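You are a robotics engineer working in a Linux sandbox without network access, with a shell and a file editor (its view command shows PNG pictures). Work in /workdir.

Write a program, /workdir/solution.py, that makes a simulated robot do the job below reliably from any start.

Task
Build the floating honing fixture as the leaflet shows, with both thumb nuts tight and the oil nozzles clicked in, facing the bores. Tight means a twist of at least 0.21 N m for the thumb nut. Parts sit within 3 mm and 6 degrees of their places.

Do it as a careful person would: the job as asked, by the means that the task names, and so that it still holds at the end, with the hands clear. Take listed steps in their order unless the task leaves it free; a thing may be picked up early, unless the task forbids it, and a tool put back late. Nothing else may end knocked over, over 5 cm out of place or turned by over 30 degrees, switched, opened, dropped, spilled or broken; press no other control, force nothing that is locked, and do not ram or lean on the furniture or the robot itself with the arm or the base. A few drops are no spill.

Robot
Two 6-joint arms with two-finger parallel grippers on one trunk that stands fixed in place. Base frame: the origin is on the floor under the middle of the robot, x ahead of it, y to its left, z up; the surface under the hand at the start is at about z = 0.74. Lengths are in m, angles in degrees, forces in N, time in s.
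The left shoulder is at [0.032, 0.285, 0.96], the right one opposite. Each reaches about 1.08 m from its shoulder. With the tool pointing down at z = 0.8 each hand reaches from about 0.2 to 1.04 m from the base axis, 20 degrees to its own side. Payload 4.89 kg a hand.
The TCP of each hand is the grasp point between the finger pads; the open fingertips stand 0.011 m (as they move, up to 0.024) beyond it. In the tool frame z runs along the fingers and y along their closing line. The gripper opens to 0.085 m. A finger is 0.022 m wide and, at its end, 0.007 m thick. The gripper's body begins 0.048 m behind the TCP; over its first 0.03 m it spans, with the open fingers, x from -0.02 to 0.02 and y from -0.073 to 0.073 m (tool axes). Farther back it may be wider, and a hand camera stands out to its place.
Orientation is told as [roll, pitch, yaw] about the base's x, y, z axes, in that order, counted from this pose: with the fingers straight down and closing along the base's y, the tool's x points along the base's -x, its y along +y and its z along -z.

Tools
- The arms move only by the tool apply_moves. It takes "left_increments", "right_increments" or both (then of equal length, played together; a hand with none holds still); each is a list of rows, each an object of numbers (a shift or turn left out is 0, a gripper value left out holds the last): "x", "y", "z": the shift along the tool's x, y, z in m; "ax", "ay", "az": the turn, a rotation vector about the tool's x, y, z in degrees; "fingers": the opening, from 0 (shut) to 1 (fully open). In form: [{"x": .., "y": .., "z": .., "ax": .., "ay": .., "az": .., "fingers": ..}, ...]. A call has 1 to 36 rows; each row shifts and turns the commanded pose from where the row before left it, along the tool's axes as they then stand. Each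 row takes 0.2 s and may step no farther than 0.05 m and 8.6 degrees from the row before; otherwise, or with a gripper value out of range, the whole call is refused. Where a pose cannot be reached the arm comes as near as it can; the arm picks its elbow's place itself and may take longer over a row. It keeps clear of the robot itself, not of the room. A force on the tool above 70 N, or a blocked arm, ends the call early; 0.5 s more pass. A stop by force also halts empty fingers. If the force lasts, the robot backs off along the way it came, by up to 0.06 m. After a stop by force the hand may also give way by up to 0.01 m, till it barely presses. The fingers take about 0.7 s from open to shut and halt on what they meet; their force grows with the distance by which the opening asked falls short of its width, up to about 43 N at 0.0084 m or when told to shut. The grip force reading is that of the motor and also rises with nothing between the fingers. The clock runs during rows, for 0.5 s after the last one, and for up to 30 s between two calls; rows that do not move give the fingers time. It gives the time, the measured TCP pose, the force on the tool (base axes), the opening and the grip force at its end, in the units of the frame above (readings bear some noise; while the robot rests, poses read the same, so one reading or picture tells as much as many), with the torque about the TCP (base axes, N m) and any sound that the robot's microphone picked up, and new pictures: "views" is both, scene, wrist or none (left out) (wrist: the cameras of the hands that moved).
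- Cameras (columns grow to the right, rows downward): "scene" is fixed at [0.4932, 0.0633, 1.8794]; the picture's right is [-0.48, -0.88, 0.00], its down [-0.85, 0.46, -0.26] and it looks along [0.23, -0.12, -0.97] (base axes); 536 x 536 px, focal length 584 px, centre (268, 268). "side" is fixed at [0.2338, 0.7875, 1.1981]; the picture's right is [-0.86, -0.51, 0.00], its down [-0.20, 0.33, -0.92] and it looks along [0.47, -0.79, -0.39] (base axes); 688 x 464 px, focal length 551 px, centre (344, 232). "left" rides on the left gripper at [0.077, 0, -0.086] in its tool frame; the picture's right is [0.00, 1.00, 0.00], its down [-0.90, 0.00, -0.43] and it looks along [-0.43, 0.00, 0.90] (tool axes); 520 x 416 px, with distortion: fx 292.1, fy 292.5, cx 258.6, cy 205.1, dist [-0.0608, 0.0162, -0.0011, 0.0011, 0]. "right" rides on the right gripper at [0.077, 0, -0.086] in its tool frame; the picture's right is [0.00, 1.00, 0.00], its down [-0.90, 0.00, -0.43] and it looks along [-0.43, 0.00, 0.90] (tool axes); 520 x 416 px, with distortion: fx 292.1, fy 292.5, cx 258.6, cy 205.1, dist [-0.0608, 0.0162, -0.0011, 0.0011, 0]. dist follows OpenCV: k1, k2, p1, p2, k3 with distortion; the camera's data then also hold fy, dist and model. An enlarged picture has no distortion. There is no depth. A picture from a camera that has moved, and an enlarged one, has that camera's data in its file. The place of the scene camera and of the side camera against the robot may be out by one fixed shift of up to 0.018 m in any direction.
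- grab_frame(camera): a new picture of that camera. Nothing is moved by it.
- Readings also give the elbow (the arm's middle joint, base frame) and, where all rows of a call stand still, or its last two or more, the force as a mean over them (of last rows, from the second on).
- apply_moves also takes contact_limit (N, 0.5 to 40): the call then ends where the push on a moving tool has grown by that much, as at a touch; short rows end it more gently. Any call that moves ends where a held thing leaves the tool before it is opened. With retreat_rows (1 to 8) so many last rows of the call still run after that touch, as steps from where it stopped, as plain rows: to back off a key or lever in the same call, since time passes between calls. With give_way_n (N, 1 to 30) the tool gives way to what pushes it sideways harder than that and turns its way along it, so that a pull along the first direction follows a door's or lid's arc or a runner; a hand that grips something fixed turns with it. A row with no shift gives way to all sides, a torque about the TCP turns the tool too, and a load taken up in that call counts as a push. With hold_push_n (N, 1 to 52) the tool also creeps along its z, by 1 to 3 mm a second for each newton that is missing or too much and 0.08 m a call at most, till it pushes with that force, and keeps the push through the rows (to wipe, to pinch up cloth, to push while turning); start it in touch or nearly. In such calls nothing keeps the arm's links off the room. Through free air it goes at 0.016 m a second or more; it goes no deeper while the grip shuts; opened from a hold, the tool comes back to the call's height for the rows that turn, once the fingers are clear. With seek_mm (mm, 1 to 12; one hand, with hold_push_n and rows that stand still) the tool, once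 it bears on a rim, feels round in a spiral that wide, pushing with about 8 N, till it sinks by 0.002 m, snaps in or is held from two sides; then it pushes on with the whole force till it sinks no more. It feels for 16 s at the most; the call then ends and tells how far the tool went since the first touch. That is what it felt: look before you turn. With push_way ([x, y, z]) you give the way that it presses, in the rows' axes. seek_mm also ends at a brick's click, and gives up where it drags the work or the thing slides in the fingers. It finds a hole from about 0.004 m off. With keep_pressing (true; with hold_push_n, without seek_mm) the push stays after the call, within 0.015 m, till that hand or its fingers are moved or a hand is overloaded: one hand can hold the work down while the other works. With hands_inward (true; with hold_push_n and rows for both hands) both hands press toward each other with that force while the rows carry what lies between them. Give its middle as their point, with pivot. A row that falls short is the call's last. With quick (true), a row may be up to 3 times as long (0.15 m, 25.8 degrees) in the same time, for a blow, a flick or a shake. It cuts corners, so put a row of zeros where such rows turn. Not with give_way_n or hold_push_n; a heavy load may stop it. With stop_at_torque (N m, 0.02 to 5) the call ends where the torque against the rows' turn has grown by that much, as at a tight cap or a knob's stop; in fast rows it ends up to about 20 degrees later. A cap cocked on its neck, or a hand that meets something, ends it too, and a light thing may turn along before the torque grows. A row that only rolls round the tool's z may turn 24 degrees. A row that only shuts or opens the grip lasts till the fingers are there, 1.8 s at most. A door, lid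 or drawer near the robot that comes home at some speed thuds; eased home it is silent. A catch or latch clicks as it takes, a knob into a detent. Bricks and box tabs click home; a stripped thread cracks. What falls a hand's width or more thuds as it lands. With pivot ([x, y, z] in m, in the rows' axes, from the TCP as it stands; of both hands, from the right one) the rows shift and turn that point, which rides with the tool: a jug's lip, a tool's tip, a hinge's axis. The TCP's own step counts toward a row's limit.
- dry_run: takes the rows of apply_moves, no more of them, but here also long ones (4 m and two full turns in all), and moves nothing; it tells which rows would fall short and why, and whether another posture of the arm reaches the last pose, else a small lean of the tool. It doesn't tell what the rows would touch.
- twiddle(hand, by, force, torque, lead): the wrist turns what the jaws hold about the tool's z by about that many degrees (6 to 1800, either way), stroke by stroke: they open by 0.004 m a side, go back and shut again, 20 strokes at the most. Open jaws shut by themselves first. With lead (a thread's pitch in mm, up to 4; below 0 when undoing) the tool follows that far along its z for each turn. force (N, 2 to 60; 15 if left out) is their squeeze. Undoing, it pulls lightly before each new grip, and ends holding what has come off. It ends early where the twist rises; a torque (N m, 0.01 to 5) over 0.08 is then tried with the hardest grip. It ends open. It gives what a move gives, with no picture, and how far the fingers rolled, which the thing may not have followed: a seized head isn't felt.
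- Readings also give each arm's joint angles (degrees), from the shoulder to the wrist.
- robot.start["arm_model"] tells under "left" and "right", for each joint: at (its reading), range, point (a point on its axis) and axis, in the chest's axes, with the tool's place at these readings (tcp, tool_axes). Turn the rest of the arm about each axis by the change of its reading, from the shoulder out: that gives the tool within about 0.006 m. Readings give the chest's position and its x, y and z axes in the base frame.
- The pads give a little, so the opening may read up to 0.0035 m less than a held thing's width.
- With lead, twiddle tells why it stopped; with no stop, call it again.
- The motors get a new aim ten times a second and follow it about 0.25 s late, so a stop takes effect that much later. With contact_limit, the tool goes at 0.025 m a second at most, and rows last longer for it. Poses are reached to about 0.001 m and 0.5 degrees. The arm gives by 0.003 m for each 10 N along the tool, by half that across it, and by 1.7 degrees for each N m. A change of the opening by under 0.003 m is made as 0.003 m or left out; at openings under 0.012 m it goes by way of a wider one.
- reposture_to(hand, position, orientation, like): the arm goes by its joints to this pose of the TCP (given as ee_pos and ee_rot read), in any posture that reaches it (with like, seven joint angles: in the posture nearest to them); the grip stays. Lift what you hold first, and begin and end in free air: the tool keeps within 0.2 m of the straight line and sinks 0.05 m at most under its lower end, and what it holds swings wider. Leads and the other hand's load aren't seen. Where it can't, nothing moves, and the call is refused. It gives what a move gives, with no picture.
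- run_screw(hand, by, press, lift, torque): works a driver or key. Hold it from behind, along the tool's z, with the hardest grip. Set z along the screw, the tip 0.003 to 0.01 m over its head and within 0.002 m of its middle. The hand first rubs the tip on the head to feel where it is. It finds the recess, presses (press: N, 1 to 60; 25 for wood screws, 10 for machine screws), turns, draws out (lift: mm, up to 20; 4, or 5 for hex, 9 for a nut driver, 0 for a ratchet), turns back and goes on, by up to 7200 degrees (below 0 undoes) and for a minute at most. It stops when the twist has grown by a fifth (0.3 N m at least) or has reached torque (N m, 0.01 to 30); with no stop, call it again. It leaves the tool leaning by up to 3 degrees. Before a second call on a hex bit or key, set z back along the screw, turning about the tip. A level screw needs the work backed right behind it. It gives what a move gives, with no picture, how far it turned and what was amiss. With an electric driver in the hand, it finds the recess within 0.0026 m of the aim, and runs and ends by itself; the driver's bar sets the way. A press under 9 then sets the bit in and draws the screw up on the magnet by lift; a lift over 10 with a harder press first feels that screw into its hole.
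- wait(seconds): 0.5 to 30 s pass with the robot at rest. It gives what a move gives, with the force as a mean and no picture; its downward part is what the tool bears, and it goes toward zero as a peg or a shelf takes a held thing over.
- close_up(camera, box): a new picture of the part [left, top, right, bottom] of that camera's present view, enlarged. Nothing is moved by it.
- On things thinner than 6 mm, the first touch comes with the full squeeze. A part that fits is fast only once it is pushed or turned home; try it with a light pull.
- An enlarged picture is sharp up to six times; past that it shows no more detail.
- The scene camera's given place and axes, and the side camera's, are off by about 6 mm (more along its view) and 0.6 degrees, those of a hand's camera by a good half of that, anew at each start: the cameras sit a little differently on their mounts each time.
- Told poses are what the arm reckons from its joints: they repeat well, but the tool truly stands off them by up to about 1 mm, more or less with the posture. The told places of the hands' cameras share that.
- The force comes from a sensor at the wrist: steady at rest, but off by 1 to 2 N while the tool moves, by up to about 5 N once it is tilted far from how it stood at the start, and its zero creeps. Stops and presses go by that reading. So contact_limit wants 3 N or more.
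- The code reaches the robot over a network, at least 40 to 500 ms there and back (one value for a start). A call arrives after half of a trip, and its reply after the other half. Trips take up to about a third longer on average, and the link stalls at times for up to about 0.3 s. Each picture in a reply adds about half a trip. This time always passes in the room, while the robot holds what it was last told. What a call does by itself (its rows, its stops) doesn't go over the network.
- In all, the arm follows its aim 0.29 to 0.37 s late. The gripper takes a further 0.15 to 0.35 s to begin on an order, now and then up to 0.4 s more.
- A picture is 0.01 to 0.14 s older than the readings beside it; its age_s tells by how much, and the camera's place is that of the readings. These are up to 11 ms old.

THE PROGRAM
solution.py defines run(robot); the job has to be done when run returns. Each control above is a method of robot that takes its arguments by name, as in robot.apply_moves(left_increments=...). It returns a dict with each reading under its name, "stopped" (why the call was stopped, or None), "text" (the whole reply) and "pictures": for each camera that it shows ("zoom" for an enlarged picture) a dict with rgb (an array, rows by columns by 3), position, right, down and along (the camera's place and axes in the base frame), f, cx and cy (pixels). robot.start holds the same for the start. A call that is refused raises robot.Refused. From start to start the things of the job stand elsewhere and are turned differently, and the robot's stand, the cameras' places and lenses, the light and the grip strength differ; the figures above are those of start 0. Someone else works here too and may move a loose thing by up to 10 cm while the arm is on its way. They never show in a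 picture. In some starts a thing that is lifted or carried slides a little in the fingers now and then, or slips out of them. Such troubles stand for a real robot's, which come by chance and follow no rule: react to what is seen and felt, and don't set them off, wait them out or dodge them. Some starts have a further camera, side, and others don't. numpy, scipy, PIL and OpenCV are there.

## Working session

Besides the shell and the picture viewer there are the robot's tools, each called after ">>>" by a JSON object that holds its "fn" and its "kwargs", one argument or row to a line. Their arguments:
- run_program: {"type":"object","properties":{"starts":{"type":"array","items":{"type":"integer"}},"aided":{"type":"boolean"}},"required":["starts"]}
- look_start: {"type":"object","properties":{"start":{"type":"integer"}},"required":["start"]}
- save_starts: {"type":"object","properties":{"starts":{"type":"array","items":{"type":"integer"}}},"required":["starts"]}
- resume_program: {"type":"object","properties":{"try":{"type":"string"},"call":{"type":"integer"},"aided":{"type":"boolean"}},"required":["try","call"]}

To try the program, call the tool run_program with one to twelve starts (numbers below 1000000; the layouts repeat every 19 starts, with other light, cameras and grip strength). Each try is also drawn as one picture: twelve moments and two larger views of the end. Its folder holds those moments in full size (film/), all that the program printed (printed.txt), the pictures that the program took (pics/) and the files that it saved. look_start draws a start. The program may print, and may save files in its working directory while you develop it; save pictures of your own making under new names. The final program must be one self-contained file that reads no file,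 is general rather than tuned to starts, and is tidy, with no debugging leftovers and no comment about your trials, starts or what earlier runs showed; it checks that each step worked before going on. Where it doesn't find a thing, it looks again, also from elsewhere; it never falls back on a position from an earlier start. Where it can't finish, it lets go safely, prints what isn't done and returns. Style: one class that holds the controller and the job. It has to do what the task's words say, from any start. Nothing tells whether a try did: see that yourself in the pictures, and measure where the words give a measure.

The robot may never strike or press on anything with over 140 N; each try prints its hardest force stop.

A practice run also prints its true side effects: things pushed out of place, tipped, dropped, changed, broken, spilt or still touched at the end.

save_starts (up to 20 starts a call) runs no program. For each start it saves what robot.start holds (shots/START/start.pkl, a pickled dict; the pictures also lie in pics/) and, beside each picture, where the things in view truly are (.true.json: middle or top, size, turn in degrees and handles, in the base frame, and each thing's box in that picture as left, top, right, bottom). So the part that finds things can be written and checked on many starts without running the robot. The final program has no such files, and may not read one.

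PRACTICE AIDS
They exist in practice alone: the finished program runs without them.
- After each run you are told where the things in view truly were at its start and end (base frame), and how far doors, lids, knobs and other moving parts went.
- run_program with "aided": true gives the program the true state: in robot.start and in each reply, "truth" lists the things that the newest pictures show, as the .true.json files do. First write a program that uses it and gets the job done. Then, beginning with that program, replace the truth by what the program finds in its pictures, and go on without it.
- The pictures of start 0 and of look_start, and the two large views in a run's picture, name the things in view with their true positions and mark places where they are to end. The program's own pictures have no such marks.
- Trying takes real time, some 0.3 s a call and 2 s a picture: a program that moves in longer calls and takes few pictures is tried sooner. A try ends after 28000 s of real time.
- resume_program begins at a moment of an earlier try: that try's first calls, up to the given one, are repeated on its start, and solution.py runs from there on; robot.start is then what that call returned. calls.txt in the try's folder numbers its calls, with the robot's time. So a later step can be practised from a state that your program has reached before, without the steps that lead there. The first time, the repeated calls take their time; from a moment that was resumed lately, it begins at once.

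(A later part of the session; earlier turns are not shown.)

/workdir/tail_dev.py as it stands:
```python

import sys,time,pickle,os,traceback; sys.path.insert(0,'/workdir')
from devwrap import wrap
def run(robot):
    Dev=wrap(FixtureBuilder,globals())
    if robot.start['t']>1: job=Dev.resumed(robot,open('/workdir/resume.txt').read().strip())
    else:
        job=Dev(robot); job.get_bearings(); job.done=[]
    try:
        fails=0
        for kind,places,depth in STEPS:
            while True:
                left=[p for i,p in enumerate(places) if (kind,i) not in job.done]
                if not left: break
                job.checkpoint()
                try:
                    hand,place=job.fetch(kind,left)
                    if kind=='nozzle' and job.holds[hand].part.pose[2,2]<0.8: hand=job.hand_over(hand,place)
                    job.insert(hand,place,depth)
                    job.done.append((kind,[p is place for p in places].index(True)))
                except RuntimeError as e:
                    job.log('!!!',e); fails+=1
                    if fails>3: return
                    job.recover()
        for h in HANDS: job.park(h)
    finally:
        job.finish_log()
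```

```bash
cd /workdir && ls && wc -l src/* devwrap.py tail_dev.py && ls runs/009_start14 | head -50 && wc runs/009_start14/log.txt
```

```text
C10.npy
__pycache__
build.sh
devlib.py
devwrap.py
dv.py
geo.py
main.py
mont.py
pics
runs
shots
showlog.py
solution.py
src
start0
t1.py
t2.py
t3.py
t4.py
t5.py
t6.py
t7.py
t8.py
t9.py
tail_dev.py
tail_mosaic.py
v
worlds.pkl
  147 src/1_geometry.py
  202 src/2_shapes.py
  332 src/3_vision.py
  344 src/4_planning.py
  519 src/5_job.py
   67 devwrap.py
   27 tail_dev.py
 1638 total
calls.txt
ck107.pkl
ck130.pkl
ck149.pkl
ck186.pkl
ck209.pkl
ck245.pkl
ck291.pkl
ck312.pkl
ck334.pkl
ck359.pkl
ck399.pkl
ck41.pkl
ck453.pkl
ck467.pkl
ck482.pkl
ck62.pkl
ck85.pkl
d0046.pkl
d0046_see_guide_sleeve.jpg
d0054.pkl
d0054_hold_guide_sleeve.jpg
d0055.pkl
d0055_plate.jpg
d0062.pkl
d0062_see_guide_sleeve.jpg
d0065.pkl
d0065_see_guide_sleeve.jpg
d0067.pkl
d0067_see_guide_sleeve.jpg
d0076.pkl
d0076_hold_guide_sleeve.jpg
d0077.pkl
d0077_plate.jpg
d0085.pkl
d0085_see_guide_sleeve.jpg
d0088.pkl
d0088_see_float_ring.jpg
d0090.pkl
d0090_see_float_ring.jpg
d0098.pkl
d0098_hold_float_ring.jpg
d0099.pkl
d0099_plate.jpg
d0107.pkl
d0107_see_float_ring.jpg
d0111.pkl
d0111_see_float_ring.jpg
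d0113.pkl
d0113_see_float_ring.jpg
  195  3441 20236 runs/009_start14/log.txt
```

```bash
cd /workdir && cat src/5_job.py
```

```text
# ---------------------------------------------------------------------------------------------
# The controller and the job. A step that goes wrong raises RuntimeError and is tried again.
# ---------------------------------------------------------------------------------------------

HOVER = 60.0
TABLE_GUESS = 740.0


class FixtureBuilder:
    def __init__(self, robot):
        self.robot = robot
        self.readings = dict(robot.start)
        self.lenses = robot.start["pictures"]
        self.shoulders = {hand: self.shoulder_of(hand) for hand in HANDS}
        self.mounts = {hand: inverse(self.tool(hand)) @ told_pose(self.lenses[hand]) for hand in HANDS}
        self.corrections = {camera: np.eye(4) for camera in self.lenses}
        self.woods = {camera: wood_chroma(picture["rgb"]) for camera, picture in self.lenses.items()}
        self.holds = dict.fromkeys(HANDS)
        self.plate = None
        self.plate_poses = {}
        self.things = []
        self.table = TABLE_GUESS

    # ---- Moving -------------------------------------------------------------------------------

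    def shoulder_of(self, hand):
        points = self.readings["arm_model"][hand]["point"]
        local = np.array([points[0][0], points[0][1], points[1][2]])
        return 1000 * (self.readings["chest position"] + local @ np.array(self.readings["chest axes"]))

    def tool(self, hand):
        pose = frame(1000 * np.array(self.readings[hand + "_ee_pos"]))
        pose[:3, :3] = Rotation.from_euler("xyz", self.readings[hand + "_ee_rot"], degrees=True).as_matrix()
        return pose @ DOWN

    def opening(self, hand):
        return 1000 * self.readings[hand + "_opening"]

    def call(self, control, **arguments):
        """Runs a control of the robot, notes its readings and sees that nothing has left the fingers."""
        self.readings.update(getattr(self.robot, control)(**arguments))
        for hand, hold in self.holds.items():
            if hold and self.opening(hand) < hold.width - 6:
                self.holds[hand] = None
                raise RuntimeError(f"the {hold.part.kind} has slipped out of the {hand} hand")
        return self.readings["stopped"]

    def play(self, hand, rows, **options):
        """Plays rows till they end or are stopped; tells why they were stopped."""
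        for first in range(0, len(rows), 36):
            stopped = self.call("apply_moves", **{hand + "_increments": rows[first:first + 36]}, **options)
            if stopped:
                return stopped
        return None

    def move(self, hand, *goals, stride=32.0, **options):
        rows, pose = [], self.tool(hand)
        for goal in goals:
            way = inverse(pose) @ goal
            count = int(max(norm(way[:3, 3]) / stride, norm(turn_of(way)) / 8.3)) + 1
            turn = turn_of(way) / count
            for index in range(count):
                shift = way[:3, 3] @ frame(turn=index * turn)[:3, :3] / count / 1000
                rows.append(dict(zip(("x", "y", "z", "ax", "ay", "az"), map(float, (*shift, *turn)))))
            pose = goal
        return self.play(hand, rows, **options)

    def miss(self, hand, goal):
        """How far the tool is off a pose, a degree counting as two millimetres."""
        way = inverse(self.tool(hand)) @ goal
        return max(norm(way[:3, 3]), 2 * norm(turn_of(way)))

    def reach(self, hand, *goals, within=3.0, **options):
        """Moves through free air and sees that the last pose is reached."""
        stopped = self.move(hand, *goals, **options)
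        for _ in range(2):
            if not stopped and self.miss(hand, goals[-1]) > within:
                stopped = self.move(hand, goals[-1], **options)
        if stopped or self.miss(hand, goals[-1]) > 6:
            raise RuntimeError(f"the {hand} hand did not get through: {stopped or 'out of reach'}")

    def rise(self, hand, height):
        self.reach(hand, within_reach(self.shoulders[hand], shifted(self.tool(hand), height * Z)), stride=15)

    def set_opening(self, hand, opening):
        if abs(self.opening(hand) - opening) > 2:
            self.play(hand, [{"fingers": float(np.clip(opening / FULL_OPENING, 0, 1))}])

    def travel(self, hand, goal):
        """Up, across and down to a pose, with the hand, its load and the arm clear of all things."""
        shoulder, hold, start = self.shoulders[hand], self.holds[hand], self.tool(hand)
        if self.miss(hand, goal) < 2:
            return
        if not self.holds[self.other(hand)]:
            self.park(self.other(hand))
        clouds = hand_clouds(hold.width, hold.width) if hold else hand_clouds(0, FULL_OPENING)
        load = np.vstack([*clouds, carry(hold.grip, SHAPES[hold.part.kind].cloud[::5])] if hold else clouds)
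        way = clear_way(shoulder, arc(shoulder, start, goal), load, self.ground().wide)
        if way[0][2, 3] > start[2, 3] + 3:
            self.reach(hand, way[0], within=6, stride=20)
        self.reach(hand, *way[1:], stride=45)
        goal = within_reach(shoulder, goal)
        if self.miss(hand, goal) > 3:
            self.reach(hand, goal, stride=20, contact_limit=12)

    @staticmethod
    def other(hand):
        return HANDS[hand == "left"]

    def park(self, hand):
        """Takes a hand to its own side, out of the other's way and out of the scene camera's."""
        shoulder, start = self.shoulders[hand], self.tool(hand)
        goal = frame(shoulder + (300, 130 * np.sign(shoulder[1]), 40)) @ DOWN
        if self.miss(hand, goal) > 20:
            way = [within_reach(shoulder, shifted(pose, max(0, self.table + 190 - pose[2, 3]) * Z))
                   for pose in arc(shoulder, start, goal)]
            self.reach(hand, way[0], within=6, stride=20)
            self.reach(hand, *way[1:], within=6, stride=45)

    # ---- Looking ------------------------------------------------------------------------------

    def ground(self, *ignored):
        held = [hold.part for hold in self.holds.values() if hold]
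        return relief(without(self.things, *ignored, *held), self.table)

    def close_up(self, camera, box_of_pixels):
        return self.robot.close_up(camera=camera, box=[int(edge) for edge in box_of_pixels])["pictures"]["zoom"]

    def scene_view(self):
        for hand in HANDS:
            self.park(hand)
        height, width = self.lenses["scene"]["rgb"].shape[:2]
        size = np.array([width, height]) // 3 + 2
        corners = product(*(np.linspace(0, end, 3).astype(int) for end in (width, height) - size))
        picture = mosaic([self.close_up("scene", (*corner, *(corner + size))) for corner in corners])
        return view_of(picture, told_pose(picture) @ self.corrections["scene"], self.woods["scene"])

    def hand_view(self, hand, points=None):
        """A view from a hand's camera, enlarged to the given points."""
        lens, tool = self.lenses[hand], self.tool(hand)
        size = np.array(lens["rgb"].shape[1::-1])
        low, span = np.zeros(2), size
        if points is not None:
            camera = Record(pose=tool @ self.mounts[hand], f=lens["f"], centre=np.array([lens["cx"], lens["cy"]]))
            pixels = np.clip(project(camera, points), 0, size)
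            span = size * np.clip(((np.ptp(pixels, axis=0) + 30) / size).max(), 0.2, 1)
            low = np.clip((pixels.min(0) + pixels.max(0) - span) / 2, 0, size - span)
        picture = self.close_up(hand, (*low, *(low + span)))
        opening = self.holds[hand].width if self.holds[hand] else self.opening(hand)
        fingers, body = hand_solids(opening, opening)
        return view_of(picture, told_pose(picture) @ self.corrections[hand], self.woods[hand],
                       placed(fingers + body[:3], tool))

    def look_down_at(self, hand, point, roll, offset):
        """A view with the hand upright, rolled against its arm, and the point at that offset from it."""
        shoulder = self.shoulders[hand]
        tool = frame(point, (posture(shoulder, frame(point) @ DOWN).swivel - roll) * Z) @ DOWN
        self.travel(hand, within_reach(shoulder, tool @ frame(-np.array(offset))))
        self.set_opening(hand, FULL_OPENING)
        return self.hand_view(hand)

    def touch_plate(self, hand):
        """The height at which this hand's fingertips meet the plate."""
        ground, shoulder = self.ground(), self.shoulders[hand]
        spots = carry(self.plate.pose, grid((-30, 30), spread(75, 15)))
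        yaw = heading(self.plate.pose[:3, 0])
        tools = [frame(spot + (tip_reach(0) + 2) * Z, yaw * Z) @ DOWN for spot in spots]
        tool = min(tools, key=lambda pose: access(shoulder, pose, 0, ground)[0] + 0.004 * abs(pose[1, 3] - spots[:, 1].mean()))
        self.travel(hand, shifted(tool, 25 * Z))
        self.set_opening(hand, 0)
        self.reach(hand, shifted(tool, 8 * Z), contact_limit=6)
        if not self.move(hand, shifted(tool, -14 * Z), stride=1.2, contact_limit=4):
            raise RuntimeError("the fingers did not meet the plate")
        height = self.tool(hand)[2, 3] - tip_reach(0)
        self.rise(hand, 30)
        return height

    def calibrate(self, hand):
        """Finds how the hand's camera sits, and where the plate is for this arm, from several views."""
        shape, views = SHAPES["plate"], []
        for roll, offset in ((-120, (20, 0, 150)), (0, (40, 90, 210)), (0, (40, -90, 210)), (120, (10, 0, 130))):
            views.append(self.look_down_at(hand, carry(self.plate.pose, 12 * X), roll, offset))
            views[-1].blockers += solids_of(thing for thing in self.things if thing.loose)
        fits = [search(shape, [self.plate.pose], grid(spread(40, 2), spread(40, 2)), view, 3.0,
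                       [5, 5, 20, 0.01, 0.01, 2], 1)[0] for view in views]
        self.move_world(frame(np.mean([found.pose[:3, 3] for found in fits], axis=0),
                              np.mean([heading(found.pose[:3, 0]) for found in fits]) * Z))
        pose = self.plate.pose.copy()
        pose[2, 3] = self.touch_plate(hand)
        result = fit(shape, pose, views, [5, 5, 0.01, 0.01, 0.01, 2], 4.0, mount_slack=[4, 4, 4, 0.6, 0.6, 0.6])
        if result.support < 0.6:
            raise RuntimeError(f"the {hand} camera does not show the plate clearly")
        self.corrections[hand] = self.corrections[hand] @ result.mount
        self.plate_poses[hand] = result.pose
        self.move_world(result.pose)

    def move_world(self, plate_pose):
        """Takes everything known along with a better measure of the plate."""
        change = plate_pose @ inverse(self.plate.pose)
        for thing in self.things:
            thing.pose = change @ thing.pose
        camera = told_pose(self.lenses["scene"])
        self.corrections["scene"] = inverse(camera) @ change @ camera @ self.corrections["scene"]
        self.table = plate_pose[2, 3] - PLATE_HEIGHT

    def get_bearings(self):
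        view = self.scene_view()
        plates = find_plate(view, self.table)
        if not plates or plates[0].merit < 0.5:
            raise RuntimeError("the base plate is not to be seen")
        found = plates[0].pose
        pose = frame((*found[:2, 3], self.table + PLATE_HEIGHT), heading(found[:3, 0]) * Z)
        change = pose @ inverse(found)
        view.pose = change @ view.pose
        fit(SHAPES["plate"], pose, [view], [0.01] * 6, 2.0, mount_slack=[5, 5, 5, 0.3, 0.3, 0.3])
        self.corrections["scene"] = inverse(told_pose(self.lenses["scene"])) @ view.pose
        self.plate = Record(kind="plate", pose=pose, loose=False)
        self.things = [self.plate] + find_surroundings(view, self.plate)
        self.things += find_loose_parts(view, self.things, self.table)
        for hand in HANDS:
            self.calibrate(hand)

    def survey(self):
        view = self.scene_view()
        self.things = [thing for thing in self.things if not thing.loose]
        self.things += find_loose_parts(view, self.things, self.table)

    def inspect(self, hand, part):
        """Measures a part closely with the hand's camera."""
        shape = SHAPES[part.kind]
        view = self.hand_view(hand, centre_of(part) + grid(*[(-shape.extent - 8, shape.extent + 8)] * 2))
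        view.blockers += solids_of(near(without(self.things, part), centre_of(part), 60))
        lowest = cloud_of(part)[:, 2].min()
        poses, lifts = [part.pose], (0,)
        if part.kind in ("bridge", "nozzle") or lowest > self.table + 3:
            lifts = [lift for lift in spread(15, 3) if lowest + lift > self.table - 4]
        if part.kind == "nozzle":
            poses = [turned_about(part.pose, turn * Z, centre_of(part)) for turn in (0, -4, 4)]
        fits = search(shape, poses, grid(spread(14, 2), spread(14, 2), lifts), view, 2.0, [3, 3, 4, 6, 6, 6])
        if not fits or fits[0].merit < 0.45:
            raise RuntimeError(f"the {part.kind} is no longer where it was")
        pose = fits[0].pose
        if part.kind in ("float ring", "nest") and pose[2, 2] > 0.8:
            pose = fit(shape, turn_to_marks(shape, pose, view)[0], [view], [2, 2, 3, 4, 4, 3], 0.6).pose
        elif part.kind not in SYMMETRY and pose[2, 2] > 0.8:
            pose = frame(pose[:3, 3], swing(Z, pose[:3, 2]))
        part.pose = part.raw = pose
        if lies_flat(part, self.table):
            flat = levelled(part.kind, pose, self.table)
            part.pose = fit(shape, flat, [view], [2, 2, 0.05, 0.05, 0.05, 2], 1.5, np.eye(4)).pose

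    def inspect_hold(self, hand, watcher=None):
        """Measures how the part sits in the fingers, as it may have slid; the other hand may watch."""
        hold, tool = self.holds[hand], self.tool(hand)
        shape, pose = SHAPES[hold.part.kind], tool @ hold.grip
        view = self.hand_view(watcher or hand, carry(pose, shape.cloud[::7]))
        if watcher:
            view.blockers += placed(sum(hand_solids(hold.width, hold.width), []), tool)
        pads = carry(tool, (tip_reach(hold.width) - 5) * Z)
        poses = [turned_about(pose, turn * tool[:3, 1], pads) for turn in spread(16, 4)]
        shifts = grid(spread(9, 1.5), spread(3, 1.5), spread(9, 1.5)) @ tool[:3, :3].T
        roll = 10 if hold.part.kind == "nozzle" else 1.5
        fits = [fit(shape, pose, [view], [1, 1, 0.3, roll / 3, 1.5, 2], 1.0, tool)]
        fits += search(shape, poses, shifts, view, 1.5, [3, 2, 3, roll, 6, 3], 2, tool)
        best = max(fits, key=lambda found: found.merit + 0.05 * (found is fits[0]))
        if best.merit < 0.4:
            raise RuntimeError(f"the {hold.part.kind} sits askew in the {hand} hand")
        hold.grip = inverse(tool) @ best.pose

    def inspect_plate(self, hand):
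        """Measures the plate anew for this arm as it now stands."""
        view, hold = self.hand_view(hand), self.holds[hand]
        view.blockers += placed(SHAPES[hold.part.kind].solids, self.tool(hand) @ hold.grip)
        view.blockers += solids_of(near(without(self.things, self.plate, hold.part), self.plate.pose[:3, 3], 140))
        found = fit(SHAPES["plate"], self.plate_poses[hand], [view], [0.8, 0.8, 0.01, 0.01, 0.01, 0.1], 1.2)
        return found.pose if found.support > 0.5 else self.plate_poses[hand]

    # ---- Planning -----------------------------------------------------------------------------

    def pick_options(self, hand, part, ground):
        tool = self.tool(hand)

        def turn_cost(pose):
            way = inverse(tool) @ shifted(pose, HOVER * Z)
            return min(norm(way[:3, 3]) / 30 + np.arccos(np.clip((np.trace(way) - 2) / 2, -1, 1)), 0.8)

        return grip_options(self.shoulders[hand], grips_of(part.kind, part.pose), part.pose, ground, turn_cost)

    def loose(self, kind=None):
        return [thing for thing in self.things if thing.loose and kind in (None, thing.kind)]

    def plan_aside(self, part, patience=2):
        """The grip that moves a part to a free spot, or else one of the parts that are in its way."""
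        others = sorted(near(without(self.loose(), part), centre_of(part), 150),
                        key=lambda other: distance(solids_of([other]), cloud_of(part)[::9]).min())
        covers = [other for other in others if lies_on(other, part)]
        ground = self.ground(part)
        plans = [Record(cost=pick.cost + 7 * (1 + part.moves), hand=hand, part=part, pick=pick, place=None)
                 for hand in HANDS if not covers for pick in self.pick_options(hand, part, ground).values()]
        for other in (covers or others[:4]) if patience else ():
            if not plans and (covers or any(self.pick_options(hand, part, self.ground(part, other)) for hand in HANDS)):
                plans = [Record(**{**vars(plan), "cost": plan.cost + 7}) for plan in self.plan_aside(other, patience - 1)]
        return sorted(plans, key=lambda plan: plan.cost)[:1]

    def plan_direct(self, part, places):
        """The grips after which a part can go to one of the places without being set down."""
        ground, plans = self.ground(part), []
        if any(lies_on(other, part) for other in near(without(self.loose(), part), centre_of(part), 100)):
            return plans
        for hand in HANDS:
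            picks = self.pick_options(hand, part, ground)
            for place in places if picks else ():
                lying = part.kind == "nozzle" and part.pose[2, 2] < 0.8
                puts = self.put_options(self.other(hand) if lying else hand, part.kind, place, ground)
                if lying:
                    keys = [key for key in picks if key[0] == "stem" and abs(key[1]) <= 20 and 30 <= key[2] <= 46]
                    meetings = [(picks[key], self.meeting(hand, inverse(picks[key].grip.pose), 14, puts)) for key in keys]
                    pairs = [(pick, meeting.cost / 2) for pick, meeting in meetings if meeting]
                else:
                    pairs = [(picks[key], puts[key].cost) for key in picks.keys() & puts.keys()]
                plans += [Record(cost=pick.cost + 2 * cost, hand=hand, part=part, pick=pick, place=place)
                          for pick, cost in pairs]
        return plans

    def put_options(self, hand, kind, place, ground):
        grips = [grip for grip in standing_grips(kind) if kind != "thumb nut" or grip.key[0] == 0]
        return grip_options(self.shoulders[hand], grips, self.plate.pose @ place, ground)

    def plan(self, kind, places):
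        """The next grip on the way to bringing a part of this kind to one of the places."""
        on_plate = [part for part in self.loose() if lies_on(part, self.plate)]
        bridges = [part for part in self.loose("bridge") if not lies_flat(part, self.table) and not part.moves]
        if any(part.kind != kind for part in on_plate):
            plans = [plan for part in on_plate if part.kind != kind for plan in self.plan_aside(part)]
        elif lacking(self.things, kind) and bridges:
            plans = self.plan_aside(bridges[0])
        else:
            parts = on_plate or self.loose(kind)
            plans = [plan for part in parts for plan in self.plan_direct(part, places)]
            ground = self.ground(*parts)
            if not plans and not any(self.put_options(hand, kind, place, ground) for hand in HANDS for place in places):
                spot = (self.plate.pose @ places[0])[:3, 3]
                parts = sorted(without(self.loose(), *parts), key=lambda part: norm(centre_of(part) - spot))[:1]
            if min((plan.cost for plan in plans), default=np.inf) > 9:
                plans += [plan for part in parts for plan in self.plan_aside(part)]
        if not plans:
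            raise RuntimeError(f"no {kind} can be gripped")
        return min(plans, key=lambda plan: plan.cost)

    def meeting(self, giver, grip, width, puts):
        """Where the giver holds out a nozzle so that the other hand can take it by one of the puts' grips."""
        taker, best = self.other(giver), None
        side = np.sign(self.shoulders[taker][1])
        for put in sorted(puts.values(), key=lambda option: option.cost):
            if best and put.cost > best.cost or not hands_clear(grip @ put.grip.pose, width, put.grip.width):
                continue
            for yaw, lean in product((0, -25, 25), (45, 30, 60)):
                pose = frame((620, 0, self.table + 130), yaw * Z) @ spin(X, -side * lean)
                pose = pose @ spin(Z, side * 90 - heading(grip[2, :3])) @ frame(-55 * Z)
                give, take = pose @ inverse(grip), pose @ put.grip.pose
                cost = 2 * put.cost + abs(yaw) / 25 + abs(lean - 45) / 15 + sum(
                    strain(self.shoulders[hand], tool) + np.inf ** (tool[2, 2] > -0.45) - 1
                    for hand, tool in ((giver, give), (taker, take)))
                if cost < (best.cost if best else np.inf):
                    best = Record(cost=cost, tool=give, grip=put.grip)
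        return best

    def free_spot(self, hand):
        """A tool pose that sets the held part down on a clear spot which both arms reach."""
        hold, shoulder, ground = self.holds[hand], self.shoulders[hand], self.ground()
        kind, tool = hold.part.kind, self.tool(hand)
        pose = levelled(kind, tool @ hold.grip, self.table)
        pose = shifted(pose, -carry(pose, SHAPES[kind].middle) * (1, 1, 0))
        room = cv2.distanceTransform((ground.tight < self.table + 1).astype(np.uint8), cv2.DIST_L2, 3)
        footprint, choices = carry(pose, SHAPES[kind].cloud[::23]), []
        for turn, spot in product(range(0, 360, 30), grid(range(530, 780, 20), spread(300, 20))):
            gap = pixel_values(room, map_cells(carry(frame(spot, turn * Z), footprint)), 0).min()
            if gap > 22:
                far = max(norm((spot - each)[:2]) for each in self.shoulders.values())
                goal = frame(spot, turn * Z) @ pose @ inverse(hold.grip)
                cost = max(0, 55 - gap) / 6 + max(0, far - 800) / 15 + norm((spot - tool[:3, 3])[:2]) / 200
                choices.append((cost + norm(turn_of(inverse(tool) @ goal)) / 120, goal))
        best = Record(cost=np.inf)
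        for cost, goal in sorted(choices, key=lambda choice: choice[0]):
            if cost < best.cost:
                effort, opening = access(shoulder, goal, hold.width, ground)
                best = min(best, Record(cost=cost + effort, tool=goal, opening=opening), key=lambda each: each.cost)
        if best.cost == np.inf:
            raise RuntimeError("there is no free spot on the table")
        return best

    def put_option(self, hand, target):
        """The best tool pose that brings the held part to a target."""
        hold, ground, tool = self.holds[hand], self.ground(), self.tool(hand)
        options = []
        for pose in twins(hold.part.kind, target):
            goal = pose @ inverse(hold.grip)
            cost, opening = access(self.shoulders[hand], shifted(goal, 1.5 * Z), hold.width, ground)
            options.append(Record(cost=cost + norm(turn_of(inverse(tool) @ goal)) / 60, tool=goal, opening=opening))
        best = min(options, key=lambda option: option.cost)
        if best.cost == np.inf:
            raise RuntimeError(f"the {hold.part.kind} cannot be put in as it is held")
        return best

    # ---- Handling -----------------------------------------------------------------------------

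    def close_on(self, hand, part, width):
        self.set_opening(hand, 0)
        if abs(self.opening(hand) + 1 - width) > 4.5:
            raise RuntimeError(f"the {hand} hand has missed the {part.kind}")
        grip = inverse(self.tool(hand)) @ part.pose
        self.holds[hand] = Record(part=part, grip=grip, width=width)

    def grasp(self, hand, part, pick):
        self.set_opening(hand, pick.opening)
        self.reach(hand, shifted(pick.tool, 35 * Z), within=1.0, stride=15)
        if self.move(hand, pick.tool, stride=4, contact_limit=6) and self.tool(hand)[2, 3] > pick.tool[2, 3] + 2:
            raise RuntimeError(f"the fingers met something beside the {part.kind}")
        self.close_on(hand, part, pick.grip.width)
        self.rise(hand, 25)

    def let_go(self, hand, opening):
        hold, self.holds[hand] = self.holds[hand], None
        hold.part.pose = self.tool(hand) @ hold.grip
        self.set_opening(hand, opening)
        self.rise(hand, HOVER)
        self.set_opening(hand, FULL_OPENING)

    def set_aside(self, hand):
        part, spot = self.holds[hand].part, self.free_spot(hand)
        self.travel(hand, shifted(spot.tool, 25 * Z))
        self.move(hand, shifted(spot.tool, -6 * Z), stride=3, contact_limit=4)
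        self.let_go(hand, spot.opening)
        part.pose = levelled(part.kind, part.pose, self.table)
        part.moves += 1
        if part.kind == "bridge" and any(lacking(self.things, kind) for kind in PART_COUNTS):
            self.survey()

    def fetch(self, kind, places):
        """Ends with a part of this kind in a hand, gripped so that it can go to one of the places."""
        seen = None
        for _ in range(14):
            plan = self.plan(kind, places)
            hand, part, hover = plan.hand, plan.part, shifted(plan.pick.tool, HOVER * Z)
            if seen is not part or self.miss(hand, hover) > 30:
                self.travel(hand, hover)
                self.set_opening(hand, FULL_OPENING)
                self.inspect(hand, part)
                seen = part
                continue
            self.grasp(hand, part, plan.pick)
            if plan.place is not None:
                return hand, plan.place
            self.set_aside(hand)
            seen = None
        raise RuntimeError(f"no good grip on the {kind} was found")

    def hand_over(self, giver, place):
        """Passes a nozzle, held by its stem, to the other hand, which takes it by the head."""
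        taker, hold = self.other(giver), self.holds[giver]
        self.inspect_hold(giver)
        meeting = self.meeting(giver, hold.grip, hold.width, self.put_options(taker, "nozzle", place, self.ground()))
        if not meeting:
            raise RuntimeError("the nozzle cannot be passed on as it is held")
        self.travel(giver, meeting.tool)
        self.travel(taker, self.tool(giver) @ hold.grip @ meeting.grip.pose @ frame(-55 * Z))
        self.set_opening(taker, FULL_OPENING)
        self.inspect_hold(giver, taker)
        hold.part.pose = self.tool(giver) @ hold.grip
        tool = hold.part.pose @ meeting.grip.pose
        self.set_opening(taker, 34)
        self.reach(taker, tool @ frame(-35 * Z), within=1.0, stride=10)
        self.reach(taker, tool, stride=4, contact_limit=6)
        self.close_on(taker, hold.part, meeting.grip.width)
        self.holds[giver] = None
        self.set_opening(giver, 34)
        self.reach(giver, self.tool(giver) @ frame(-80 * Z), stride=15)
        return taker

    def bring_over(self, hand, place, depth):
        """Lines the held part up just above its place; gives the tool's pose at the seat."""
        put = self.put_option(hand, self.plate_poses[hand] @ place)
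        self.travel(hand, shifted(put.tool, (depth + 16) * Z))
        self.inspect_hold(hand)
        put = self.put_option(hand, self.inspect_plate(hand) @ place)
        self.reach(hand, shifted(put.tool, (depth + 5) * Z), within=0.6, stride=8)
        return put

    def insert(self, hand, place, depth):
        put, part = self.bring_over(hand, place, depth), self.holds[hand].part
        self.move(hand, shifted(put.tool, -3.5 * Z), stride=2.5, contact_limit=9)
        if part.kind == "thumb nut":
            self.play(hand, [{"az": 10.0}] * 9, hold_push_n=5)
            self.holds[hand] = None
            for _ in range(4):
                self.call("twiddle", hand=hand, by=900, torque=0.3, lead=1.25)
            self.rise(hand, HOVER)
            part.pose = self.plate_poses[hand] @ place
        elif part.kind == "nozzle":
            for force in (15, 30, 48):
                self.play(hand, [{}] * 10, hold_push_n=force)
            self.let_go(hand, put.opening)
        elif self.tool(hand)[2, 3] > put.tool[2, 3] + 3:
            raise RuntimeError("it does not go in")
        else:
            self.let_go(hand, put.opening)
        part.loose = False
        self.inspect(hand, part)

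    def recover(self):
        for hand in HANDS:
            if self.tool(hand)[2, 3] < self.table + 150:
                self.rise(hand, 40)
            if self.holds[hand]:
                self.set_aside(hand)
            self.set_opening(hand, FULL_OPENING)
        self.survey()
```

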